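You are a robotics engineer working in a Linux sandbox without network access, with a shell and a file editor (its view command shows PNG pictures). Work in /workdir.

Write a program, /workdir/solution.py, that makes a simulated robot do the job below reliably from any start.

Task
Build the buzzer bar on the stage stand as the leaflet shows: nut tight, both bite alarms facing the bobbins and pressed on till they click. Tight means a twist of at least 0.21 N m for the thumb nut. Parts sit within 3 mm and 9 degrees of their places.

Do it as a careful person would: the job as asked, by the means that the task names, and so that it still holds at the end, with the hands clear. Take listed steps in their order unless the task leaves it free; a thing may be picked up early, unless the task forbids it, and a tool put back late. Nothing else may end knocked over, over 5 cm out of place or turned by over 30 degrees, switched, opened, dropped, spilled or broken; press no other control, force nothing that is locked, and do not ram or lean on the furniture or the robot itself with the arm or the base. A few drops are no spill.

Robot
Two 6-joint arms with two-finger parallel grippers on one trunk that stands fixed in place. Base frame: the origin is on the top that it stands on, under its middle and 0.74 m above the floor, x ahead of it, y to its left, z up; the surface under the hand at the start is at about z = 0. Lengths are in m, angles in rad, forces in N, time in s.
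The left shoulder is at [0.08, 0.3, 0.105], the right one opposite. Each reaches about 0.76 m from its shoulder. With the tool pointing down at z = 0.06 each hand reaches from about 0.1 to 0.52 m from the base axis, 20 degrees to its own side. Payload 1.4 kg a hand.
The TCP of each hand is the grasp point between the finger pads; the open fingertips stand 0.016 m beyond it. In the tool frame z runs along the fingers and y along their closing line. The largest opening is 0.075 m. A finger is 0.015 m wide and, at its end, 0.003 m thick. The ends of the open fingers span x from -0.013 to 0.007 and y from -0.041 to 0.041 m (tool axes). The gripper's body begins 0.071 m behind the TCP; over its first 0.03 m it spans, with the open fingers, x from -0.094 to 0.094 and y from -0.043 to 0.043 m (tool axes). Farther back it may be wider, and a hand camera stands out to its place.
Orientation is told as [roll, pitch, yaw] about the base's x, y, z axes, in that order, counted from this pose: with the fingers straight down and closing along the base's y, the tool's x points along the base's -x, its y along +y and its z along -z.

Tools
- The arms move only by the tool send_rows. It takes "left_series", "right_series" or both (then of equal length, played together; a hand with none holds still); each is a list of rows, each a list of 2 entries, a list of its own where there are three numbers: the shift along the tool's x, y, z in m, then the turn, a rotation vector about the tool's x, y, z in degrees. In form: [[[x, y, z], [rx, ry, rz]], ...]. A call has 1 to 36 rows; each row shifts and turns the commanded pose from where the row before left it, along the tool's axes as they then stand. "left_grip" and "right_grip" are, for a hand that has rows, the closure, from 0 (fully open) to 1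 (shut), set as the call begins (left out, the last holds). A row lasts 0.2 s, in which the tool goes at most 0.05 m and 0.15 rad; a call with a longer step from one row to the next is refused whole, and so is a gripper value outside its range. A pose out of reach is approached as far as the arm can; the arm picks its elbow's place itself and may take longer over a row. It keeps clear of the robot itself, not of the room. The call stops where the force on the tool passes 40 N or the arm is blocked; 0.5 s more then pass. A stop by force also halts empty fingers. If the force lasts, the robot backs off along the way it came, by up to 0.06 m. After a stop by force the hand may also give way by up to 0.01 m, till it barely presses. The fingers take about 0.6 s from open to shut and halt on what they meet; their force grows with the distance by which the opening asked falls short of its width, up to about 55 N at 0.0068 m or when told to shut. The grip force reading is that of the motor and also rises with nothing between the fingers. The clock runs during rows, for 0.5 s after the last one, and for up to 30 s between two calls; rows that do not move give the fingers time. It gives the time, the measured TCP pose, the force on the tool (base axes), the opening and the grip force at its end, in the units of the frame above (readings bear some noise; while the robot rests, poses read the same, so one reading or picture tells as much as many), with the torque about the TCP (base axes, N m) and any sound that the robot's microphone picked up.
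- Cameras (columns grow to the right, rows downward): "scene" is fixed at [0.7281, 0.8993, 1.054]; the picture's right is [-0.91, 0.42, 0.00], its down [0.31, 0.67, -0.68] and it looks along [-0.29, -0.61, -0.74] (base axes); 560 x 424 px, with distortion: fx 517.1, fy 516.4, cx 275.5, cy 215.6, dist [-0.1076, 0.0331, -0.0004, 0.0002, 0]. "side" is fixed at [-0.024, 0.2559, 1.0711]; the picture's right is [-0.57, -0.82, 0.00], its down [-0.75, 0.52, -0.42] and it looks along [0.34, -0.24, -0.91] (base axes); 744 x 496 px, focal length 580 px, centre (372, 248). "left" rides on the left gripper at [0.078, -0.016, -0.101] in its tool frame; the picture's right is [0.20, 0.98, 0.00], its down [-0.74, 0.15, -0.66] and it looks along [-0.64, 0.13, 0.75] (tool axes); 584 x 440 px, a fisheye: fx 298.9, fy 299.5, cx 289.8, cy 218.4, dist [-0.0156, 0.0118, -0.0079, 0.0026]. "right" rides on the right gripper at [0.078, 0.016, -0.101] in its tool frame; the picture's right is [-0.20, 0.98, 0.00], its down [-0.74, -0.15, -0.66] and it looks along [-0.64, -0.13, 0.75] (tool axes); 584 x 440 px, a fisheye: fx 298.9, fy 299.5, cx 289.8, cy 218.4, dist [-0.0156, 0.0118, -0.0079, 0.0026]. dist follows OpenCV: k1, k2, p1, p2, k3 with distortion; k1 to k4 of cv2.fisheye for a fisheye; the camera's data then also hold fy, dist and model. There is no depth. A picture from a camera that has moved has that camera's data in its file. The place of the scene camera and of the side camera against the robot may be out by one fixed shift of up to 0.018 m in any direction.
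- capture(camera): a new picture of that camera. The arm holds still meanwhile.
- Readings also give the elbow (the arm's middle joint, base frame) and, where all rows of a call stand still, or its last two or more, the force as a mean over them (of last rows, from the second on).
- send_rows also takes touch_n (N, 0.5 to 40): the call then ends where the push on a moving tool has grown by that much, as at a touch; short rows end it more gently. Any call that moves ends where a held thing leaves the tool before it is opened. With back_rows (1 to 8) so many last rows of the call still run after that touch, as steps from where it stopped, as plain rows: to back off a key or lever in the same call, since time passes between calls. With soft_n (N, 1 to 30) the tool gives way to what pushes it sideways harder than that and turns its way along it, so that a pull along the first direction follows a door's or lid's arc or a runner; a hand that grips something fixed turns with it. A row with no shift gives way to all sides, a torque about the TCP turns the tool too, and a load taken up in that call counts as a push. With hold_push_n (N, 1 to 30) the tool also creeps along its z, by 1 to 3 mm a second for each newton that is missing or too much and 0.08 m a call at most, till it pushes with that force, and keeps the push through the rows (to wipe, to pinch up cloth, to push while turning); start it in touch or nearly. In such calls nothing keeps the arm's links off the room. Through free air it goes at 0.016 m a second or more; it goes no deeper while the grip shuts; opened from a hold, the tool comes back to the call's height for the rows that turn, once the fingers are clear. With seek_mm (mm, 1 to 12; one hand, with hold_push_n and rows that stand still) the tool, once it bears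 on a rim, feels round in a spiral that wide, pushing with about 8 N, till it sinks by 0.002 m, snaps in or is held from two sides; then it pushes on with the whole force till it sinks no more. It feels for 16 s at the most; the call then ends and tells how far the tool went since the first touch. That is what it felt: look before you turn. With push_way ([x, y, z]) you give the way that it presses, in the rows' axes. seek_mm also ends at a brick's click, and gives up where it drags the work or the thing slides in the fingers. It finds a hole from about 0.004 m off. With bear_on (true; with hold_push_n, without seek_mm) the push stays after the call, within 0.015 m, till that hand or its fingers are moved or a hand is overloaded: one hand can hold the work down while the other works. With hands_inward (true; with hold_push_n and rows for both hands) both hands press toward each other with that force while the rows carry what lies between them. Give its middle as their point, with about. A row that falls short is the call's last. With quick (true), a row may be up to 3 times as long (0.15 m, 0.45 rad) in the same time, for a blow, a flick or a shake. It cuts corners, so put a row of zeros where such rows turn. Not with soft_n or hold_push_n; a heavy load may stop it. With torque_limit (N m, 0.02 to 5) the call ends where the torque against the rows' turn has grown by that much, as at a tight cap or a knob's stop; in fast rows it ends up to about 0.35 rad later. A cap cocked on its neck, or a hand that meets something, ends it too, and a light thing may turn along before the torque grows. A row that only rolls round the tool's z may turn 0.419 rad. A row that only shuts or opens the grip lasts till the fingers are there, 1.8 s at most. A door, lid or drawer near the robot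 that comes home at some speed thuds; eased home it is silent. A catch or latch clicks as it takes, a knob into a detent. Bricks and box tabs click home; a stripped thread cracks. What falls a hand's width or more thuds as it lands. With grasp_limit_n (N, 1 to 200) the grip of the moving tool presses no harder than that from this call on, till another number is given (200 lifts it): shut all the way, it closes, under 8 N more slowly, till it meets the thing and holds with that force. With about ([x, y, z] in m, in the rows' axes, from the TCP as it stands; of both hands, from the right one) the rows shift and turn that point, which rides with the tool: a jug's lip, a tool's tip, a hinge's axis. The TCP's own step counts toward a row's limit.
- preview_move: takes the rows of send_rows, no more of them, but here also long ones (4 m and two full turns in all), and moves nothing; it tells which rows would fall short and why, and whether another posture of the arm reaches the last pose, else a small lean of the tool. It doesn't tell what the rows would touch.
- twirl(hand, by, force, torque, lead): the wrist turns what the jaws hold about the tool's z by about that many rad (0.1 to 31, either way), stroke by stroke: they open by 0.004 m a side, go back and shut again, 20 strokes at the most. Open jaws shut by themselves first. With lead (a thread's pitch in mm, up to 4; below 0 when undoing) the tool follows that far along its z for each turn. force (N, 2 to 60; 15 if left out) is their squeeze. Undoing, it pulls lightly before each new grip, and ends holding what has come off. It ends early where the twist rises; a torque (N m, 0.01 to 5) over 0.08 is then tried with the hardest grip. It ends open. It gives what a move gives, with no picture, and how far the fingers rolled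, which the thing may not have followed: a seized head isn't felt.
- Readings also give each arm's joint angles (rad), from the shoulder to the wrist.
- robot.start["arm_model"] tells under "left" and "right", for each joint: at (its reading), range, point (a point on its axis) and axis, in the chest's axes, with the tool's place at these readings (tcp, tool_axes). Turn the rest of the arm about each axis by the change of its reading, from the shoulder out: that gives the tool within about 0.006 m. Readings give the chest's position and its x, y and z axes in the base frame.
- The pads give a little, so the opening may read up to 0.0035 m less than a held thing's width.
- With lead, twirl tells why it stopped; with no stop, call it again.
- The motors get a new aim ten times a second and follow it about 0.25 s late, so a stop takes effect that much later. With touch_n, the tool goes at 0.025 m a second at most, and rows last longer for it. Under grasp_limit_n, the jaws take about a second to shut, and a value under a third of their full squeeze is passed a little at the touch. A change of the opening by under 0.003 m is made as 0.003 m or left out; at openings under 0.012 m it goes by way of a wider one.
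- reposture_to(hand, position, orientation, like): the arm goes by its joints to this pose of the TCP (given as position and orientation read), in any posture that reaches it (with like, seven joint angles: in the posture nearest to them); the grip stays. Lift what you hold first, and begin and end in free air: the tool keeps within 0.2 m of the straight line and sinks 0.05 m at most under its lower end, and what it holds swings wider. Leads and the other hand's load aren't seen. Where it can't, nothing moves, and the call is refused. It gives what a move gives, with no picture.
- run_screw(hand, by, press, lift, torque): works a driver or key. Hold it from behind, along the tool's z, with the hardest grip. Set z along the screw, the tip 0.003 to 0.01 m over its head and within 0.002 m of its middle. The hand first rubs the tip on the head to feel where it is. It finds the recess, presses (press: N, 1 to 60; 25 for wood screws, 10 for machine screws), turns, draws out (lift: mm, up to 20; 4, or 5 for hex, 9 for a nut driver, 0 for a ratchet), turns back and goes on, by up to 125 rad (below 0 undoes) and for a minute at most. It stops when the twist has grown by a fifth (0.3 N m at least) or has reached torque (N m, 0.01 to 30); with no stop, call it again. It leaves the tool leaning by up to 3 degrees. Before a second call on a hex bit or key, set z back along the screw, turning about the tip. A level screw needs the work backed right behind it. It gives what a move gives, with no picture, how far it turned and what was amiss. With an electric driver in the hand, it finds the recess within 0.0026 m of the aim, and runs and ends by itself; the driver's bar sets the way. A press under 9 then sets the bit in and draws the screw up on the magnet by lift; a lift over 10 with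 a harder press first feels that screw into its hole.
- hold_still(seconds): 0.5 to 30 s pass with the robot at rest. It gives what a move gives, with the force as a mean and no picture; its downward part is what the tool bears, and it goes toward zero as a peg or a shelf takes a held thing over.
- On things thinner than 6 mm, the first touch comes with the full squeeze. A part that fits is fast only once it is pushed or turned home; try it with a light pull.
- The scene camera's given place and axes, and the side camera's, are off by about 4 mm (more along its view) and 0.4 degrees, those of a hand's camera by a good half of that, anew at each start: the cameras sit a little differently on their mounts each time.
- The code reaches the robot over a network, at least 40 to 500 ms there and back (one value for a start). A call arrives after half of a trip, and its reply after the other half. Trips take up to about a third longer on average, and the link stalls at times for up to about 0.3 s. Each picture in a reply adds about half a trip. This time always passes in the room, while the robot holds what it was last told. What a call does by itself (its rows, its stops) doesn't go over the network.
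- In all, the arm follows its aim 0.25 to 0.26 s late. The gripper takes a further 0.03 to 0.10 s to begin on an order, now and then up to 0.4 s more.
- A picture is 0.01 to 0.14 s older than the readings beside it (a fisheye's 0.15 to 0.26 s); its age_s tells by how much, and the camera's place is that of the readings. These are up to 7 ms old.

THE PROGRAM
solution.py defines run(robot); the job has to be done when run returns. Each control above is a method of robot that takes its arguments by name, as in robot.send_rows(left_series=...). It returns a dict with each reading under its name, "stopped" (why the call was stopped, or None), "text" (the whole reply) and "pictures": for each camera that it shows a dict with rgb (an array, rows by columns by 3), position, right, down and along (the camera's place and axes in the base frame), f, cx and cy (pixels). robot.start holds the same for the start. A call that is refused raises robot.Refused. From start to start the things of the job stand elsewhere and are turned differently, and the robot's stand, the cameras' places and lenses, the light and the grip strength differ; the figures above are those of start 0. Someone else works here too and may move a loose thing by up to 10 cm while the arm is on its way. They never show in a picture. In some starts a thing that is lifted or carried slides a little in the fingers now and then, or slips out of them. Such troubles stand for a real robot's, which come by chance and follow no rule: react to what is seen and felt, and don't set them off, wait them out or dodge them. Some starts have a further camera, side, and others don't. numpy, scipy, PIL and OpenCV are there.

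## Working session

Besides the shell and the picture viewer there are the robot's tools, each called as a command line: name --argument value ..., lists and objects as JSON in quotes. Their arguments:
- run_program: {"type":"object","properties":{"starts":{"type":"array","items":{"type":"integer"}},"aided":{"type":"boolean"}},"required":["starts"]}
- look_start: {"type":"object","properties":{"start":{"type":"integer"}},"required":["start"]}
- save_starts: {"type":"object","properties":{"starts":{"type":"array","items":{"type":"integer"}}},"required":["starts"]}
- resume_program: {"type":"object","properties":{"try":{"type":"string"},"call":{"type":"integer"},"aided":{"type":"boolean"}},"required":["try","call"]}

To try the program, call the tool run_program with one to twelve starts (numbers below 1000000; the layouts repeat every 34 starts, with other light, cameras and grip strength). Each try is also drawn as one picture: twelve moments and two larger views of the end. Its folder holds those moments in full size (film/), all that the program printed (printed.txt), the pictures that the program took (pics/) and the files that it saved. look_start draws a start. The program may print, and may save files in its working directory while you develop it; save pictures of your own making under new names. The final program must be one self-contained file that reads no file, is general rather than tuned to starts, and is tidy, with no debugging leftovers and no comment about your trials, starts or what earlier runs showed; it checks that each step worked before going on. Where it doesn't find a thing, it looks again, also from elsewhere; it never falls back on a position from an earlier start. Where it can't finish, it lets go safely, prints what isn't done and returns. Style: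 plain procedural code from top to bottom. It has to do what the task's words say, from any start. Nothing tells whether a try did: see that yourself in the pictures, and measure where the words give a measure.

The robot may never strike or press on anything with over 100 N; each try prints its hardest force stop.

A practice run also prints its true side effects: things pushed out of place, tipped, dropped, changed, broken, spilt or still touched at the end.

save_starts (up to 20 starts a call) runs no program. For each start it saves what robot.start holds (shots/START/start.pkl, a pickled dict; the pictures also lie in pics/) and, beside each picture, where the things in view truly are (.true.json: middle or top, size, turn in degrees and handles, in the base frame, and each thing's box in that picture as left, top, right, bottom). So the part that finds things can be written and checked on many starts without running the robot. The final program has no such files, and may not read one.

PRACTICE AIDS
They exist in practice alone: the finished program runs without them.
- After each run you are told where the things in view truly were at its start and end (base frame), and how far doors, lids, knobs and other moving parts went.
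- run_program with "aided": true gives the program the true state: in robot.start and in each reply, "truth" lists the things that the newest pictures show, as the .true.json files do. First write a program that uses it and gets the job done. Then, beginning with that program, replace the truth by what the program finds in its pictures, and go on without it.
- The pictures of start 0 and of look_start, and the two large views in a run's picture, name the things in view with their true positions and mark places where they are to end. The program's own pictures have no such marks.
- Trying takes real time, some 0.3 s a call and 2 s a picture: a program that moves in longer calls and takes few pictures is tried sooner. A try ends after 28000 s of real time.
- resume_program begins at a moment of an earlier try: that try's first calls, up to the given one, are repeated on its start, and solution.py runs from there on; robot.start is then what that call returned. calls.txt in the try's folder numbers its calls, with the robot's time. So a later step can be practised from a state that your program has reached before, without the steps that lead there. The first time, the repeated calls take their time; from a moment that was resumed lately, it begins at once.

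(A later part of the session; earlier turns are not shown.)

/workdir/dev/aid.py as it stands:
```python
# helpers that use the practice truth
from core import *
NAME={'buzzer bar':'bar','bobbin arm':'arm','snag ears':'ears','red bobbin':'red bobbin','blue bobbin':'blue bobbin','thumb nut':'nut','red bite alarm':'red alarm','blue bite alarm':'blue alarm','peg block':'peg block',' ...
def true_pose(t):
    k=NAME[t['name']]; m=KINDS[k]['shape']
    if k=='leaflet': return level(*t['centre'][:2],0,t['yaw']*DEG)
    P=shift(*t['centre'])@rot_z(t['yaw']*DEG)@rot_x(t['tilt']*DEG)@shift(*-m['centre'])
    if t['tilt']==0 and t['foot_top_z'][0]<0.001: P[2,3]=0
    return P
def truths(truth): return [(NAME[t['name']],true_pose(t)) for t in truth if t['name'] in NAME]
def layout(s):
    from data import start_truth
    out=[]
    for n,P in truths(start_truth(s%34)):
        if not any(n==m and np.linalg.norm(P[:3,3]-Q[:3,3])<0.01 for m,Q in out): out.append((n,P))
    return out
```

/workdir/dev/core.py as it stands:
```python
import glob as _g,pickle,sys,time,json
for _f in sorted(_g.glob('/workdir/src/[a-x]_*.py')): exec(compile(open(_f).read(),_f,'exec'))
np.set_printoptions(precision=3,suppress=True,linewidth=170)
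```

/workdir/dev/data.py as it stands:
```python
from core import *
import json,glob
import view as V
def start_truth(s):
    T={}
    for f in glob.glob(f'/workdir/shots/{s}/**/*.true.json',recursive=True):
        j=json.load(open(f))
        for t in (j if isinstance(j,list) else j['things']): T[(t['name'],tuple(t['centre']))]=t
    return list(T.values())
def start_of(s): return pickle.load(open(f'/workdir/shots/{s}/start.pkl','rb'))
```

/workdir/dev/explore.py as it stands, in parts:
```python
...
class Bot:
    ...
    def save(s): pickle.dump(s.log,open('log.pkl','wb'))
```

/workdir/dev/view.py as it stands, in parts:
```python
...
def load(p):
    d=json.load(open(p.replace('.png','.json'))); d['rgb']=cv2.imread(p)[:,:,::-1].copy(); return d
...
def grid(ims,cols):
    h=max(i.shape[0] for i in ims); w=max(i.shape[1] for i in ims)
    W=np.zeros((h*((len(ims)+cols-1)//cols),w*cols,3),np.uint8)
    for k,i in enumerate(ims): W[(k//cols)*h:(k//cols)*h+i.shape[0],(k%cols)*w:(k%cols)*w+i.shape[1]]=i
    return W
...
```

run_program --starts '[104,105,107,111,112,114,115,116,129,132,133,134]'

```text
start 104: the program ran to its end; ended at 30 s after 22 calls; force stops 0; side effects: none; picture: runs/007_start104/film.png
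truly, at the start (base frame, m): buzzer bar middle [0.232, 0.079, 0.022], turned -79.0 degrees; bobbin arm middle [0.604, 0.492, 0.014], turned 4.0 degrees; snag ears middle [0.446, 0.186, 0.06], turned 152.0 degrees; red bobbin middle [0.186, 0.344, 0.014], turned -126.0 degrees; bobbin arm middle [0.516, 0.104, 0.014], turned -16.0 degrees; snag ears middle [0.123, 0.202, 0.06], turned 143.0 degrees; blue bobbin middle [0.083, 0.049, 0.014], turned -87.0 degrees; thumb nut middle [0.263, -0.109, 0.006], turned 25.0 degrees; red bite alarm middle [0.317, 0.329, 0.016], turned 55.0 degrees; blue bite alarm middle [0.225, -0.117, 0.016], turned 35.0 degrees; peg block middle [0.552, 0.354, 0.012], turned -135.0 degrees; peg block middle [0.141, -0.057, 0.012], turned -135.0 degrees; leaflet middle [0.553, -0.088, 0.133], turned -138.0 degrees
truly, at the end (base frame, m): buzzer bar middle [0.232, 0.079, 0.022], turned -79.0 degrees; bobbin arm middle [0.604, 0.492, 0.014], turned 4.0 degrees; snag ears middle [0.446, 0.186, 0.06], turned 152.0 degrees; red bobbin middle [0.186, 0.344, 0.014], turned -126.0 degrees; bobbin arm middle [0.516, 0.104, 0.014], turned -16.0 degrees; snag ears middle [0.123, 0.202, 0.06], turned 143.0 degrees; blue bobbin middle [0.083, 0.049, 0.014], turned -87.0 degrees; thumb nut middle [0.263, -0.109, 0.006], turned 25.0 degrees; red bite alarm middle [0.317, 0.329, 0.016], turned 55.0 degrees; blue bite alarm middle [0.225, -0.117, 0.016], turned 35.0 degrees; peg block middle [0.141, -0.057, 0.012], turned -135.0 degrees; leaflet middle [0.553, -0.088, 0.133], turned -138.0 degrees; peg block middle [0.552, 0.354, 0.012], turned -135.0 degrees
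rise True
rise True
0 right [ 0.726  0.602  0.96   1.369 -0.411  1.187] [0.271 0.067 0.293] 0.36 0.26 3.9
1 left [ 0.459  0.117  1.567  1.45   0.169 -0.934] [0.329 0.302 0.278] 0.55 0.5 4.6
2 right [ 0.973  0.4    1.377  1.41  -0.58   1.155] [0.139 0.054 0.294] 0.76 0.69 3.0
3 left [-0.122 -0.183  2.025  0.544 -0.015 -1.877] [0.403 0.146 0.289] 0.86 0.79 3.1
4 left [ 0.608 -0.287  2.078  0.502  0.294 -0.856] [0.318 0.337 0.241] 0.88 0.83 3.8
5 right [0.741 0.026 1.649 1.214 0.026 1.354] [ 0.201 -0.008  0.262] 0.92 0.87 3.6
6 left [ 0.282  0.553  0.96   1.442  0.106 -1.391] [0.497 0.292 0.278] 0.92 0.9 3.0
7 left [ 0.096  0.001  1.727  1.445  0.22  -1.349] [0.328 0.191 0.279] 0.94 0.91 2.7
8 left [ 0.535 -0.311  1.836  1.391 -0.054 -0.515] [0.197 0.299 0.265] 0.95 0.93 2.6

start 105: the program ran to its end; ended at 39 s after 22 calls; force stops 0; side effects: none; picture: runs/007_start105/film.png
truly, at the start (base frame, m): buzzer bar middle [0.323, 0.147, 0.022], turned 49.0 degrees; bobbin arm middle [0.387, 0.326, 0.014], turned -19.0 degrees; snag ears middle [0.465, 0.243, 0.06], turned -7.0 degrees; red bobbin middle [0.416, 0.042, 0.014], turned 17.0 degrees; bobbin arm middle [0.255, -0.141, 0.014], turned -155.0 degrees; snag ears middle [0.081, -0.044, 0.06], turned -57.0 degrees; blue bobbin middle [0.303, -0.089, 0.014], turned -163.0 degrees; thumb nut middle [0.237, 0.242, 0.006], turned -97.0 degrees; red bite alarm middle [0.585, 0.084, 0.016], turned -147.0 degrees; blue bite alarm middle [0.234, 0.005, 0.017], turned -92.0 degrees; leaflet middle [0.543, -0.237, 0.133], turned -136.0 degrees; peg block middle [0.141, -0.198, 0.012], turned -135.0 degrees; peg block middle [0.623, 0.13, 0.012], turned -144.0 degrees
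truly, at the end (base frame, m): buzzer bar middle [0.323, 0.147, 0.022], turned 49.0 degrees; bobbin arm middle [0.387, 0.326, 0.014], turned -19.0 degrees; snag ears middle [0.465, 0.243, 0.06], turned -7.0 degrees; red bobbin middle [0.416, 0.042, 0.014], turned 17.0 degrees; bobbin arm middle [0.255, -0.141, 0.014], turned -155.0 degrees; snag ears middle [0.081, -0.044, 0.06], turned -57.0 degrees; blue bobbin middle [0.303, -0.089, 0.014], turned -163.0 degrees; thumb nut middle [0.237, 0.242, 0.006], turned -97.0 degrees; red bite alarm middle [0.585, 0.084, 0.016], turned -147.0 degrees; blue bite alarm middle [0.234, 0.005, 0.017], turned -92.0 degrees; leaflet middle [0.543, -0.237, 0.133], turned -136.0 degrees; peg block middle [0.623, 0.13, 0.012], turned -144.0 degrees; peg block middle [0.141, -0.198, 0.012], turned -135.0 degrees
rise True
rise True
0 left [-0.765  0.021  1.571  1.415  0.046 -0.494] [0.145 0.113 0.275] 0.37 0.23 2.7
1 left [-0.132  0.162  1.55   1.335 -0.354  1.875] [0.418 0.391 0.299] 0.6 0.46 4.5
2 right [ 1.169 -0.641  2.066  1.299 -0.137  0.613] [-0.001 -0.204  0.259] 0.71 0.58 2.8
3 left [-0.592  0.369  1.248  1.169 -0.438  0.388] [0.334 0.183 0.245] 0.78 0.67 3.6
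4 right [ 0.524 -0.603  2.067  1.167  0.17   1.354] [ 0.157 -0.115  0.265] 0.82 0.72 3.5
5 left [ 0.705 -0.054  1.625  1.426 -0.252 -1.112] [0.303 0.379 0.258] 0.86 0.77 4.9
6 right [ 1.221  0.431  1.147  1.42  -0.181  1.165] [0.061 0.083 0.283] 0.89 0.82 3.8
7 right [ 0.893  0.229  1.537  0.887  0.431 -0.977] [ 0.337 -0.134  0.251] 0.9 0.86 4.9
8 left [ 0.128  0.083  1.576  1.373 -0.338 -1.626] [0.403 0.251 0.233] 0.92 0.88 2.5

start 107: the program ran to its end; ended at 48 s after 22 calls; force stops 0; side effects: none; picture: runs/007_start107/film.png
truly, at the start (base frame, m): buzzer bar middle [0.197, 0.106, 0.022], turned -63.0 degrees; bobbin arm middle [0.168, 0.302, 0.014], turned -134.0 degrees; snag ears middle [0.253, 0.383, 0.06], turned -166.0 degrees; red bobbin middle [0.177, 0.469, 0.014], turned -34.0 degrees; bobbin arm middle [0.475, 0.094, 0.014], turned 87.0 degrees; snag ears middle [0.386, 0.124, 0.06], turned 128.0 degrees; blue bobbin middle [0.415, 0.258, 0.014], turned 128.0 degrees; thumb nut middle [0.448, 0.39, 0.006], turned 74.0 degrees; red bite alarm middle [0.202, 0.522, 0.016], turned 118.0 degrees; blue bite alarm middle [0.389, 0.21, 0.016], turned -124.0 degrees; leaflet middle [0.659, 0.2, 0.133], turned -92.0 degrees; peg block middle [0.34, 0.54, 0.012], turned -90.0 degrees; peg block middle [0.34, -0.04, 0.012], turned -90.0 degrees
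truly, at the end (base frame, m): buzzer bar middle [0.197, 0.106, 0.022], turned -63.0 degrees; bobbin arm middle [0.168, 0.302, 0.014], turned -134.0 degrees; snag ears middle [0.253, 0.383, 0.06], turned -166.0 degrees; red bobbin middle [0.177, 0.469, 0.014], turned -34.0 degrees; bobbin arm middle [0.475, 0.094, 0.014], turned 87.0 degrees; snag ears middle [0.386, 0.124, 0.06], turned 128.0 degrees; blue bobbin middle [0.415, 0.258, 0.014], turned 128.0 degrees; thumb nut middle [0.448, 0.39, 0.006], turned 74.0 degrees; red bite alarm middle [0.202, 0.522, 0.016], turned 118.0 degrees; blue bite alarm middle [0.389, 0.21, 0.016], turned -124.0 degrees; peg block middle [0.34, 0.54, 0.012], turned -90.0 degrees; peg block middle [0.34, -0.04, 0.012], turned -90.0 degrees; leaflet middle [0.659, 0.2, 0.133], turned -92.0 degrees
rise True
rise True
0 right [ 0.307 -0.445  2.017  1.392 -0.517  0.219] [ 0.094 -0.216  0.275] 0.33 0.2 3.3
1 left [ 0.201 -0.224  1.897  1.235  0.051 -1.658] [0.347 0.232 0.273] 0.54 0.42 4.4
2 right [ 0.29   0.004  1.634  1.113 -0.084  0.278] [ 0.252 -0.185  0.245] 0.68 0.58 3.1
3 left [-1.252 -0.345  1.947  1.43  -0.041  0.438] [0.122 0.241 0.255] 0.75 0.68 6.4
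4 left [ 1.44  -0.144  1.882  1.45   0.532 -0.764] [0.196 0.436 0.306] 0.83 0.76 6.6
5 right [-0.344  0.038  1.613  1.348  0.117  1.09 ] [ 0.341 -0.287  0.252] 0.86 0.8 3.5
6 right [0.797 0.195 1.464 1.089 0.186 1.094] [0.228 0.017 0.239] 0.89 0.85 4.3
7 left [ 0.331 -0.052  1.696  1.19  -0.299 -1.514] [0.391 0.31  0.247] 0.91 0.88 3.6
8 right [ 0.919 -0.537  2.111  1.105 -0.299  1.256] [ 0.047 -0.094  0.291] 0.95 0.93 4.1

start 111: the program ran to its end; ended at 43 s after 22 calls; force stops 0; side effects: none; picture: runs/007_start111/film.png
truly, at the start (base frame, m): buzzer bar middle [0.324, 0.161, 0.022], turned -45.0 degrees; bobbin arm middle [0.457, 0.174, 0.014], turned 69.0 degrees; snag ears middle [0.679, 0.161, 0.06], turned -126.0 degrees; red bobbin middle [0.267, 0.07, 0.014], turned 42.0 degrees; bobbin arm middle [0.115, -0.095, 0.014], turned 9.0 degrees; snag ears middle [0.243, -0.127, 0.06], turned 77.0 degrees; blue bobbin middle [0.139, 0.182, 0.014], turned -157.0 degrees; thumb nut middle [0.47, 0.071, 0.006], turned -150.0 degrees; red bite alarm middle [0.568, 0.085, 0.016], turned 172.0 degrees; blue bite alarm middle [0.187, 0.034, 0.016], turned 97.0 degrees; peg block middle [0.141, -0.198, 0.012], turned -135.0 degrees; leaflet middle [0.508, -0.237, 0.133], turned -143.0 degrees; peg block middle [0.552, 0.212, 0.012], turned -135.0 degrees
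truly, at the end (base frame, m): buzzer bar middle [0.324, 0.161, 0.022], turned -45.0 degrees; bobbin arm middle [0.457, 0.174, 0.014], turned 69.0 degrees; snag ears middle [0.679, 0.161, 0.06], turned -126.0 degrees; red bobbin middle [0.267, 0.07, 0.014], turned 42.0 degrees; bobbin arm middle [0.115, -0.095, 0.014], turned 9.0 degrees; snag ears middle [0.243, -0.127, 0.06], turned 77.0 degrees; blue bobbin middle [0.139, 0.182, 0.014], turned -157.0 degrees; thumb nut middle [0.47, 0.071, 0.006], turned -150.0 degrees; red bite alarm middle [0.568, 0.085, 0.016], turned 172.0 degrees; blue bite alarm middle [0.187, 0.034, 0.016], turned 97.0 degrees; peg block middle [0.141, -0.198, 0.012], turned -135.0 degrees; peg block middle [0.552, 0.212, 0.012], turned -135.0 degrees
rise True
rise True
0 right [ 0.853  0.04   1.662  1.301 -0.343  1.125] [ 0.128 -0.018  0.296] 0.35 0.26 4.3
1 left [-0.537  0.333  1.302  1.145  0.053  0.143] [0.307 0.15  0.224] 0.55 0.42 5.6
2 left [ 0.461 -0.635  2.067  1.333 -0.034 -0.902] [0.189 0.248 0.254] 0.75 0.59 5.5
3 left [ 0.245  0.401  1.228  1.054  0.27  -0.541] [0.409 0.292 0.246] 0.79 0.72 3.7
4 right [ 1.223  0.713  0.734  1.403 -0.349  1.498] [0.087 0.182 0.308] 0.86 0.79 4.1
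5 right [ 0.668  0.017  1.641  1.432 -0.12   0.74 ] [ 0.154 -0.095  0.276] 0.91 0.84 4.2
6 left [ 0.575  0.477  1.069  1.387 -0.017 -1.028] [0.428 0.405 0.257] 0.92 0.86 4.5
7 left [-0.045  0.312  1.272  1.428  0.167 -1.011] [0.366 0.164 0.287] 0.94 0.91 3.9
8 right [ 1.156 -0.512  2.127  1.35  -0.394  0.976] [-0.017 -0.157  0.285] 0.96 0.93 6.0

start 112: the program ran to its end; ended at 40 s after 22 calls; force stops 0; side effects: none; picture: runs/007_start112/film.png
truly, at the start (base frame, m): buzzer bar middle [0.552, 0.04, 0.022], turned -154.0 degrees; bobbin arm middle [0.48, 0.144, 0.014], turned -161.0 degrees; snag ears middle [0.498, 0.327, 0.06], turned -157.0 degrees; red bobbin middle [0.369, 0.154, 0.014], turned 162.0 degrees; bobbin arm middle [0.271, 0.018, 0.014], turned -91.0 degrees; snag ears middle [0.224, 0.14, 0.06], turned 62.0 degrees; blue bobbin middle [0.43, -0.1, 0.014], turned 51.0 degrees; thumb nut middle [0.326, 0.236, 0.006], turned -161.0 degrees; red bite alarm middle [0.374, 0.331, 0.016], turned 42.0 degrees; blue bite alarm middle [0.29, -0.224, 0.016], turned 97.0 degrees; peg block middle [0.314, -0.161, 0.012], turned -98.0 degrees; peg block middle [0.622, 0.283, 0.012], turned -135.0 degrees; leaflet middle [0.681, -0.097, 0.133], turned -137.0 degrees
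truly, at the end (base frame, m): buzzer bar middle [0.552, 0.04, 0.022], turned -154.0 degrees; bobbin arm middle [0.48, 0.144, 0.014], turned -161.0 degrees; snag ears middle [0.498, 0.327, 0.06], turned -157.0 degrees; red bobbin middle [0.369, 0.154, 0.014], turned 162.0 degrees; bobbin arm middle [0.271, 0.018, 0.014], turned -91.0 degrees; snag ears middle [0.224, 0.14, 0.06], turned 62.0 degrees; blue bobbin middle [0.43, -0.1, 0.014], turned 51.0 degrees; thumb nut middle [0.326, 0.236, 0.006], turned -161.0 degrees; red bite alarm middle [0.374, 0.331, 0.016], turned 42.0 degrees; blue bite alarm middle [0.29, -0.224, 0.016], turned 97.0 degrees; peg block middle [0.314, -0.161, 0.012], turned -98.0 degrees; peg block middle [0.622, 0.283, 0.012], turned -135.0 degrees
rise True
rise True
0 left [-0.814  0.079  1.518  1.41   0.041 -0.545] [0.146 0.092 0.273] 0.38 0.23 3.1
1 left [-0.15   0.412  1.209  1.429 -0.355  1.856] [0.477 0.376 0.303] 0.59 0.46 4.7
2 right [ 0.96  -0.26   1.875  1.424 -0.123 -0.21 ] [ 0.113 -0.226  0.257] 0.67 0.55 3.2
3 left [-0.499  0.173  1.509  1.184 -0.201  1.419] [0.397 0.264 0.277] 0.75 0.63 2.7
4 left [ 1.087 -0.337  1.946  1.362 -0.069  1.002] [0.03  0.455 0.26 ] 0.8 0.69 5.2
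5 left [-1.047 -0.418  1.942  1.3    0.317 -0.593] [0.025 0.163 0.283] 0.88 0.74 3.8
6 right [0.6   0.288 1.362 1.206 0.038 1.508] [0.317 0.022 0.263] 0.9 0.79 6.2
7 left [ 0.529  0.493  1.024  1.384  0.367 -0.244] [0.355 0.396 0.267] 0.92 0.82 5.1
8 right [ 0.484 -0.19   1.855  1.439 -0.024  0.626] [ 0.139 -0.16   0.26 ] 0.94 0.87 3.2

start 114: the program ran to its end; ended at 39 s after 22 calls; force stops 0; side effects: none; picture: runs/007_start114/film.png
truly, at the start (base frame, m): buzzer bar middle [0.46, -0.116, 0.022], turned 104.0 degrees; bobbin arm middle [0.309, -0.038, 0.014], turned -46.0 degrees; snag ears middle [0.27, 0.097, 0.06], turned 177.0 degrees; red bobbin middle [0.232, -0.255, 0.014], turned -158.0 degrees; bobbin arm middle [0.269, -0.145, 0.014], turned 77.0 degrees; snag ears middle [0.516, -0.421, 0.06], turned -54.0 degrees; blue bobbin middle [0.238, -0.016, 0.014], turned -90.0 degrees; thumb nut middle [0.407, -0.356, 0.006], turned -4.0 degrees; red bite alarm middle [0.404, 0.207, 0.016], turned -7.0 degrees; blue bite alarm middle [0.328, -0.36, 0.017], turned -44.0 degrees; peg block middle [0.268, -0.39, 0.012], turned -71.0 degrees; peg block middle [0.408, 0.121, 0.012], turned -98.0 degrees; leaflet middle [0.688, 0.012, 0.133], turned -81.0 degrees
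truly, at the end (base frame, m): buzzer bar middle [0.46, -0.116, 0.022], turned 104.0 degrees; bobbin arm middle [0.309, -0.038, 0.014], turned -46.0 degrees; snag ears middle [0.27, 0.097, 0.06], turned 177.0 degrees; red bobbin middle [0.232, -0.255, 0.014], turned -158.0 degrees; bobbin arm middle [0.269, -0.145, 0.014], turned 77.0 degrees; snag ears middle [0.516, -0.421, 0.06], turned -54.0 degrees; blue bobbin middle [0.238, -0.016, 0.014], turned -90.0 degrees; thumb nut middle [0.407, -0.356, 0.006], turned -4.0 degrees; red bite alarm middle [0.404, 0.207, 0.016], turned -7.0 degrees; blue bite alarm middle [0.328, -0.36, 0.017], turned -44.0 degrees; peg block middle [0.268, -0.39, 0.012], turned -71.0 degrees; leaflet middle [0.688, 0.012, 0.133], turned -81.0 degrees; peg block middle [0.408, 0.121, 0.012], turned -98.0 degrees
rise True
rise True
0 left [-0.271  0.108  1.514  1.455  0.302 -0.482] [0.233 0.162 0.292] 0.33 0.23 3.0
1 right [ 0.823 -0.132  1.824  1.353 -0.266  0.864] [ 0.097 -0.09   0.281] 0.55 0.41 3.3
2 right [ 0.232 -0.133  1.897  1.345  0.335 -1.582] [ 0.311 -0.381  0.283] 0.71 0.59 4.5
3 left [ 0.809 -0.253  1.892  1.349  0.01  -0.754] [0.23  0.34  0.254] 0.8 0.71 3.7
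4 left [-0.775 -0.547  2.088  1.305  0.177 -1.235] [0.066 0.112 0.277] 0.86 0.77 4.0
5 left [-0.322  0.398  1.181  1.195 -0.145 -0.624] [0.358 0.123 0.232] 0.91 0.83 3.2
6 right [ 0.555  0.155  1.563  1.019  0.147 -1.356] [ 0.399 -0.236  0.261] 0.93 0.91 3.2
7 left [ 0.618  0.394  1.243  1.242  0.042 -1.795] [0.491 0.462 0.273] 0.94 0.91 4.6
8 right [ 0.225  0.22   1.481  1.244  0.203 -1.557] [ 0.415 -0.354  0.276] 0.94 0.92 2.9

start 115: the program ran to its end; ended at 43 s after 22 calls; force stops 0; side effects: none; picture: runs/007_start115/film.png
truly, at the start (base frame, m): buzzer bar middle [0.266, 0.034, 0.022], turned -58.0 degrees; bobbin arm middle [0.459, -0.036, 0.014], turned 178.0 degrees; snag ears middle [0.13, 0.112, 0.06], turned -144.0 degrees; red bobbin middle [0.42, 0.197, 0.014], turned 163.0 degrees; bobbin arm middle [0.351, -0.125, 0.014], turned 69.0 degrees; snag ears middle [0.23, -0.114, 0.06], turned 136.0 degrees; blue bobbin middle [0.402, -0.35, 0.014], turned 78.0 degrees; thumb nut middle [0.478, -0.196, 0.006], turned 168.0 degrees; red bite alarm middle [0.266, 0.322, 0.016], turned 46.0 degrees; blue bite alarm middle [0.47, -0.351, 0.022], turned 53.0 degrees; peg block middle [0.39, 0.29, 0.012], turned -90.0 degrees; peg block middle [0.475, -0.299, 0.012], turned -117.0 degrees; leaflet middle [0.669, 0.04, 0.133], turned -91.0 degrees
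truly, at the end (base frame, m): buzzer bar middle [0.266, 0.034, 0.022], turned -58.0 degrees; bobbin arm middle [0.459, -0.036, 0.014], turned 178.0 degrees; snag ears middle [0.13, 0.112, 0.06], turned -144.0 degrees; red bobbin middle [0.42, 0.197, 0.014], turned 163.0 degrees; bobbin arm middle [0.351, -0.125, 0.014], turned 69.0 degrees; snag ears middle [0.23, -0.114, 0.06], turned 136.0 degrees; blue bobbin middle [0.402, -0.35, 0.014], turned 78.0 degrees; thumb nut middle [0.478, -0.196, 0.006], turned 168.0 degrees; red bite alarm middle [0.266, 0.322, 0.016], turned 46.0 degrees; blue bite alarm middle [0.47, -0.351, 0.022], turned 53.0 degrees; peg block middle [0.475, -0.299, 0.012], turned -117.0 degrees; peg block middle [0.39, 0.29, 0.012], turned -90.0 degrees
rise True
rise True
0 right [ 0.774  0.668  0.874  1.387 -0.411  1.202] [0.262 0.089 0.289] 0.32 0.24 3.5
1 right [-0.066  0.022  1.633  1.454 -0.143 -1.438] [ 0.3   -0.426  0.252] 0.56 0.42 4.5
2 left [ 0.177 -0.005  1.626  1.273 -0.195 -0.685] [0.293 0.265 0.245] 0.65 0.56 3.7
3 right [ 1.103 -0.599  2.138  1.251 -0.312  1.078] [-0.008 -0.145  0.281] 0.76 0.65 4.0
4 right [ 0.485  0.512  1.113  0.962 -0.337  0.74 ] [ 0.348 -0.022  0.252] 0.81 0.73 3.8
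5 left [ 0.422  0.162  1.513  1.203  0.042 -1.708] [0.456 0.345 0.278] 0.87 0.79 4.0
6 left [ 1.62  -0.629  2.152  1.194  0.365 -0.673] [0.163 0.377 0.26 ] 0.89 0.82 3.6
7 right [ 1.051  0.671  0.834  1.362 -0.392  1.861] [0.195 0.197 0.314] 0.93 0.89 3.7
8 right [-0.676 -0.616  2.129  1.033  0.164  1.373] [ 0.279 -0.332  0.259] 0.95 0.92 4.5

start 116: the program ran to its end; ended at 40 s after 22 calls; force stops 0; side effects: none; picture: runs/007_start116/film.png
truly, at the start (base frame, m): buzzer bar middle [0.314, 0.251, 0.022], turned -135.0 degrees; bobbin arm middle [0.49, 0.377, 0.014], turned -80.0 degrees; snag ears middle [0.623, 0.166, 0.06], turned 143.0 degrees; red bobbin middle [0.459, 0.239, 0.014], turned 52.0 degrees; bobbin arm middle [0.511, 0.115, 0.014], turned -155.0 degrees; snag ears middle [0.121, -0.023, 0.06], turned -5.0 degrees; blue bobbin middle [0.356, 0.386, 0.014], turned -177.0 degrees; thumb nut middle [0.36, -0.021, 0.006], turned 82.0 degrees; red bite alarm middle [0.576, 0.267, 0.016], turned -156.0 degrees; blue bite alarm middle [0.245, 0.284, 0.016], turned -54.0 degrees; peg block middle [0.212, -0.057, 0.012], turned -135.0 degrees; peg block middle [0.622, 0.354, 0.012], turned -135.0 degrees; leaflet middle [0.562, -0.126, 0.133], turned -138.0 degrees
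truly, at the end (base frame, m): buzzer bar middle [0.314, 0.251, 0.022], turned -135.0 degrees; bobbin arm middle [0.49, 0.377, 0.014], turned -80.0 degrees; snag ears middle [0.623, 0.166, 0.06], turned 143.0 degrees; red bobbin middle [0.459, 0.239, 0.014], turned 52.0 degrees; bobbin arm middle [0.511, 0.115, 0.014], turned -155.0 degrees; snag ears middle [0.121, -0.023, 0.06], turned -5.0 degrees; blue bobbin middle [0.356, 0.386, 0.014], turned -177.0 degrees; thumb nut middle [0.36, -0.021, 0.006], turned 82.0 degrees; red bite alarm middle [0.576, 0.267, 0.016], turned -156.0 degrees; blue bite alarm middle [0.245, 0.284, 0.016], turned -54.0 degrees; peg block middle [0.212, -0.057, 0.012], turned -135.0 degrees; leaflet middle [0.562, -0.126, 0.133], turned -138.0 degrees
rise True
rise True
0 right [ 0.681  0.406  1.201  1.382 -0.373  1.113] [0.244 0.021 0.302] 0.36 0.27 4.0
1 left [ 0.05   0.135  1.506  1.353  0.277 -0.974] [0.332 0.189 0.295] 0.55 0.47 5.1
2 right [ 0.811 -0.644  2.127  1.289 -0.359  1.196] [ 0.034 -0.13   0.3  ] 0.7 0.59 3.1
3 left [ 0.449 -0.109  1.746  1.378  0.059  1.855] [0.258 0.526 0.267] 0.85 0.72 5.0
4 left [0.041 0.577 0.905 1.382 0.067 1.686] [0.496 0.436 0.265] 0.87 0.79 3.7
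5 left [-1.216 -0.436  2.005  1.197  0.06   1.635] [0.24  0.154 0.264] 0.9 0.85 4.6
6 right [ 0.604 -0.164  1.796  1.396 -0.057  1.243] [ 0.166 -0.074  0.276] 0.91 0.88 3.0
7 left [-0.387  0.538  1.189  0.634 -0.313  1.242] [0.515 0.25  0.241] 0.91 0.89 4.7
8 left [ 0.653 -0.164  1.836  1.436 -0.085  1.72 ] [0.167 0.543 0.271] 0.96 0.94 4.5

start 129: the program ran to its end; ended at 50 s after 22 calls; force stops 0; side effects: none; picture: runs/007_start129/film.png
truly, at the start (base frame, m): buzzer bar middle [0.14, -0.085, 0.022], turned -65.0 degrees; bobbin arm middle [0.294, 0.016, 0.014], turned 130.0 degrees; snag ears middle [0.253, 0.189, 0.06], turned -133.0 degrees; red bobbin middle [0.441, -0.028, 0.014], turned -116.0 degrees; bobbin arm middle [0.352, -0.094, 0.014], turned 43.0 degrees; snag ears middle [0.401, -0.401, 0.06], turned 146.0 degrees; blue bobbin middle [0.254, -0.19, 0.014], turned -48.0 degrees; thumb nut middle [0.449, 0.212, 0.006], turned -77.0 degrees; red bite alarm middle [0.371, 0.115, 0.016], turned 149.0 degrees; blue bite alarm middle [0.441, -0.268, 0.018], turned 93.0 degrees; peg block middle [0.38, -0.282, 0.012], turned -90.0 degrees; peg block middle [0.39, 0.29, 0.012], turned -90.0 degrees; leaflet middle [0.62, -0.061, 0.133], turned -91.0 degrees
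truly, at the end (base frame, m): buzzer bar middle [0.14, -0.085, 0.022], turned -65.0 degrees; bobbin arm middle [0.294, 0.016, 0.014], turned 130.0 degrees; snag ears middle [0.253, 0.189, 0.06], turned -133.0 degrees; red bobbin middle [0.441, -0.028, 0.014], turned -116.0 degrees; bobbin arm middle [0.352, -0.094, 0.014], turned 43.0 degrees; snag ears middle [0.401, -0.401, 0.06], turned 146.0 degrees; blue bobbin middle [0.254, -0.19, 0.014], turned -48.0 degrees; thumb nut middle [0.449, 0.212, 0.006], turned -77.0 degrees; red bite alarm middle [0.371, 0.115, 0.016], turned 149.0 degrees; blue bite alarm middle [0.441, -0.268, 0.018], turned 93.0 degrees; leaflet middle [0.62, -0.061, 0.133], turned -91.0 degrees; peg block middle [0.38, -0.282, 0.012], turned -90.0 degrees; peg block middle [0.39, 0.29, 0.012], turned -90.0 degrees
rise True
rise True
0 left [-0.186 -0.218  1.826  1.382  0.027  0.169] [0.168 0.283 0.257] 0.31 0.23 3.8
1 right [ 0.667  0.065  1.573  1.39  -0.413  0.214] [ 0.165 -0.135  0.282] 0.55 0.4 4.5
2 right [ 0.048 -0.587  2.072  1.384  0.14  -1.531] [ 0.192 -0.422  0.283] 0.7 0.55 4.2
3 left [-1.083  0.032  1.603  1.244  0.291  0.354] [0.16  0.128 0.242] 0.8 0.62 4.1
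4 left [ 0.512  0.127  1.521  1.365 -0.018  0.076] [0.236 0.393 0.253] 0.84 0.69 5.2
5 left [ 0.981 -0.108  1.771  1.371  0.06  -1.136] [0.282 0.414 0.269] 0.91 0.76 4.8
6 left [-0.392  0.535  1.18   0.84   0.61  -1.045] [0.381 0.026 0.278] 0.91 0.83 5.3
7 right [ 1.187 -0.245  2.118  0.387 -0.51  -1.61 ] [ 0.259 -0.006  0.216] 0.95 0.88 5.4
8 right [ 0.903 -0.153  1.873  1.407  0.405 -1.046] [ 0.248 -0.247  0.292] 0.96 0.91 5.2

start 132: the program ran to its end; ended at 34 s after 22 calls; force stops 0; side effects: none; picture: runs/007_start132/film.png
truly, at the start (base frame, m): buzzer bar middle [0.249, -0.131, 0.022], turned -95.0 degrees; bobbin arm middle [0.241, 0.111, 0.014], turned 149.0 degrees; snag ears middle [0.223, 0.208, 0.06], turned -153.0 degrees; red bobbin middle [0.369, 0.36, 0.014], turned 161.0 degrees; bobbin arm middle [0.235, -0.296, 0.014], turned 145.0 degrees; snag ears middle [0.485, -0.148, 0.06], turned 148.0 degrees; blue bobbin middle [0.453, -0.026, 0.014], turned -61.0 degrees; thumb nut middle [0.402, -0.143, 0.006], turned 154.0 degrees; red bite alarm middle [0.46, 0.22, 0.019], turned 93.0 degrees; blue bite alarm middle [0.373, -0.072, 0.018], turned -69.0 degrees; peg block middle [0.39, -0.29, 0.012], turned -90.0 degrees; peg block middle [0.4, 0.229, 0.012], turned -80.0 degrees; leaflet middle [0.662, 0.113, 0.133], turned -91.0 degrees
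truly, at the end (base frame, m): buzzer bar middle [0.249, -0.131, 0.022], turned -95.0 degrees; bobbin arm middle [0.241, 0.111, 0.014], turned 149.0 degrees; snag ears middle [0.223, 0.208, 0.06], turned -153.0 degrees; red bobbin middle [0.369, 0.36, 0.014], turned 161.0 degrees; bobbin arm middle [0.235, -0.296, 0.014], turned 145.0 degrees; snag ears middle [0.485, -0.148, 0.06], turned 148.0 degrees; blue bobbin middle [0.453, -0.026, 0.014], turned -61.0 degrees; thumb nut middle [0.402, -0.143, 0.006], turned 154.0 degrees; red bite alarm middle [0.46, 0.22, 0.019], turned 93.0 degrees; blue bite alarm middle [0.373, -0.072, 0.018], turned -69.0 degrees; peg block middle [0.39, -0.29, 0.012], turned -90.0 degrees; peg block middle [0.4, 0.229, 0.012], turned -80.0 degrees; leaflet middle [0.662, 0.113, 0.133], turned -91.0 degrees
rise True
rise True
0 left [-1.177 -0.258  1.719  1.399 -0.177 -1.045] [0.04  0.087 0.281] 0.37 0.2 2.8
1 right [ 0.206 -0.21   1.767  1.309  0.026  1.001] [ 0.23  -0.152  0.276] 0.55 0.4 3.7
2 left [-0.137  0.108  1.539  1.276 -0.314 -0.153] [0.271 0.258 0.239] 0.69 0.57 3.5
3 left [ 0.19  -0.268  1.878  1.386  0.054  0.02 ] [0.159 0.301 0.255] 0.74 0.66 3.0
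4 right [ 0.847 -0.094  1.912  1.234 -0.668  0.981] [ 0.095 -0.068  0.305] 0.88 0.77 3.4
5 right [ 0.705  0.641  0.795  1.423 -0.009  0.824] [0.285 0.024 0.256] 0.9 0.82 3.9
6 right [0.137 0.385 1.197 1.423 0.262 0.916] [ 0.37  -0.17   0.235] 0.92 0.87 3.7
7 left [ 1.073 -0.311  1.844  1.424 -0.041 -0.88 ] [0.218 0.379 0.272] 0.95 0.91 4.2
8 left [ 0.489 -0.13   1.854  0.923 -0.173 -0.41 ] [0.275 0.356 0.207] 0.96 0.92 3.4

start 133: the program ran to its end; ended at 44 s after 22 calls; force stops 0; side effects: none; picture: runs/007_start133/film.png
truly, at the start (base frame, m): buzzer bar middle [0.249, 0.053, 0.022], turned 42.0 degrees; bobbin arm middle [0.614, 0.136, 0.014], turned 109.0 degrees; snag ears middle [0.136, 0.19, 0.06], turned 32.0 degrees; red bobbin middle [0.208, -0.106, 0.014], turned 166.0 degrees; bobbin arm middle [0.189, -0.221, 0.014], turned -87.0 degrees; snag ears middle [0.322, -0.105, 0.06], turned 148.0 degrees; blue bobbin middle [0.421, -0.063, 0.014], turned -32.0 degrees; thumb nut middle [0.142, -0.13, 0.006], turned -32.0 degrees; red bite alarm middle [0.443, 0.07, 0.016], turned -59.0 degrees; blue bite alarm middle [0.092, -0.117, 0.016], turned 147.0 degrees; peg block middle [0.516, 0.177, 0.012], turned -135.0 degrees; leaflet middle [0.54, -0.199, 0.133], turned -136.0 degrees; peg block middle [0.008, -0.136, 0.012], turned -149.0 degrees
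truly, at the end (base frame, m): buzzer bar middle [0.249, 0.053, 0.022], turned 42.0 degrees; bobbin arm middle [0.614, 0.136, 0.014], turned 109.0 degrees; snag ears middle [0.136, 0.19, 0.06], turned 32.0 degrees; red bobbin middle [0.208, -0.106, 0.014], turned 166.0 degrees; bobbin arm middle [0.189, -0.221, 0.014], turned -87.0 degrees; snag ears middle [0.322, -0.105, 0.06], turned 148.0 degrees; blue bobbin middle [0.421, -0.063, 0.014], turned -32.0 degrees; thumb nut middle [0.142, -0.13, 0.006], turned -32.0 degrees; red bite alarm middle [0.443, 0.07, 0.016], turned -59.0 degrees; blue bite alarm middle [0.092, -0.117, 0.016], turned 147.0 degrees; leaflet middle [0.54, -0.199, 0.133], turned -136.0 degrees; peg block middle [0.008, -0.136, 0.012], turned -149.0 degrees
rise True
rise True
0 left [-0.141  0.155  1.461  1.35   0.021 -0.348] [0.274 0.21  0.259] 0.31 0.22 3.7
1 left [-0.642 -0.015  1.645  1.284  0.298 -1.375] [0.202 0.023 0.314] 0.57 0.45 3.7
2 right [ 1.275 -0.664  1.932  1.332 -0.3    0.653] [-0.023 -0.217  0.304] 0.69 0.56 4.4
3 left [-0.153  0.31   1.297  1.22  -0.345 -0.434] [0.348 0.215 0.225] 0.79 0.65 4.2
4 left [ 0.346 -0.173  1.792  1.36  -0.387 -1.117] [0.289 0.293 0.23 ] 0.83 0.73 4.1
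5 left [-0.66   0.348  1.313  1.125  0.112 -1.386] [ 0.294 -0.046  0.271] 0.87 0.78 4.4
6 left [ 0.664  0.626  1.114  0.731  0.523 -1.531] [0.523 0.485 0.29 ] 0.87 0.81 5.1
7 right [ 0.104 -0.035  1.787  1.363 -0.491  0.731] [ 0.232 -0.167  0.294] 0.91 0.85 4.3
8 left [-0.79  -0.208  1.991  1.463  0.541 -0.702] [0.069 0.131 0.296] 0.96 0.88 5.5

start 134: the program ran to its end; ended at 49 s after 22 calls; force stops 0; side effects: none; picture: runs/007_start134/film.png
truly, at the start (base frame, m): buzzer bar middle [0.44, 0.326, 0.022], turned 144.0 degrees; bobbin arm middle [0.309, 0.495, 0.014], turned 140.0 degrees; snag ears middle [0.491, 0.474, 0.06], turned -27.0 degrees; red bobbin middle [0.162, 0.322, 0.014], turned -104.0 degrees; bobbin arm middle [0.297, 0.147, 0.014], turned -107.0 degrees; snag ears middle [0.24, 0.04, 0.06], turned -129.0 degrees; blue bobbin middle [0.368, 0.049, 0.014], turned 64.0 degrees; thumb nut middle [0.59, 0.214, 0.006], turned -179.0 degrees; red bite alarm middle [0.655, 0.411, 0.017], turned 84.0 degrees; blue bite alarm middle [0.221, 0.242, 0.016], turned 167.0 degrees; peg block middle [0.177, -0.021, 0.012], turned -135.0 degrees; leaflet middle [0.528, -0.072, 0.133], turned -128.0 degrees
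truly, at the end (base frame, m): buzzer bar middle [0.44, 0.326, 0.022], turned 144.0 degrees; bobbin arm middle [0.309, 0.495, 0.014], turned 140.0 degrees; snag ears middle [0.491, 0.474, 0.06], turned -27.0 degrees; red bobbin middle [0.162, 0.322, 0.014], turned -104.0 degrees; bobbin arm middle [0.297, 0.147, 0.014], turned -107.0 degrees; snag ears middle [0.24, 0.04, 0.06], turned -129.0 degrees; blue bobbin middle [0.368, 0.049, 0.014], turned 64.0 degrees; thumb nut middle [0.59, 0.214, 0.006], turned -179.0 degrees; red bite alarm middle [0.655, 0.411, 0.017], turned 84.0 degrees; blue bite alarm middle [0.221, 0.242, 0.016], turned 167.0 degrees; peg block middle [0.177, -0.021, 0.012], turned -135.0 degrees; leaflet middle [0.528, -0.072, 0.133], turned -128.0 degrees
rise True
rise True
0 right [ 0.652  0.165  1.523  1.321 -0.38   1.062] [ 0.205 -0.025  0.299] 0.36 0.26 4.5
1 left [ 0.161 -0.251  1.787  1.318 -0.012 -1.145] [0.279 0.217 0.283] 0.64 0.53 6.1
2 right [ 0.84   0.215  1.618  1.441 -0.567  0.99 ] [ 0.143 -0.015  0.295] 0.81 0.69 3.1
3 left [ 0.698 -0.104  1.912  1.061  0.402 -1.598] [0.368 0.378 0.289] 0.87 0.76 3.7
4 left [-0.359  0.268  1.247  1.363  0.122  0.558] [0.319 0.249 0.263] 0.92 0.84 6.1
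5 left [ 0.295  0.532  1.012  1.248 -0.045 -0.013] [0.381 0.382 0.225] 0.92 0.88 4.4
6 left [ 1.513 -0.346  1.891  1.398 -0.176 -1.655] [0.18  0.524 0.268] 0.94 0.9 5.9
7 right [ 0.716 -0.566  2.085  1.26   0.226  1.63 ] [ 0.144 -0.091  0.255] 0.94 0.93 3.8
8 left [-0.929 -0.533  2.104  1.197  0.22  -1.411] [0.053 0.085 0.287] 0.96 0.95 6.3
```

```bash
cd /workdir
cd dev; cat > t7.py <<'E'
from data import *
st,log=pickle.load(open(f'/workdir/runs/007_start{sys.argv[1]}/survey.pkl','rb'))
V.save(V.grid([cv2.resize(l['pic']['rgb'],None,fx=.7,fy=.7,interpolation=cv2.INTER_AREA) for l in log[:8]],4))
E
python t7.py 111
```

```text
(no output)
```

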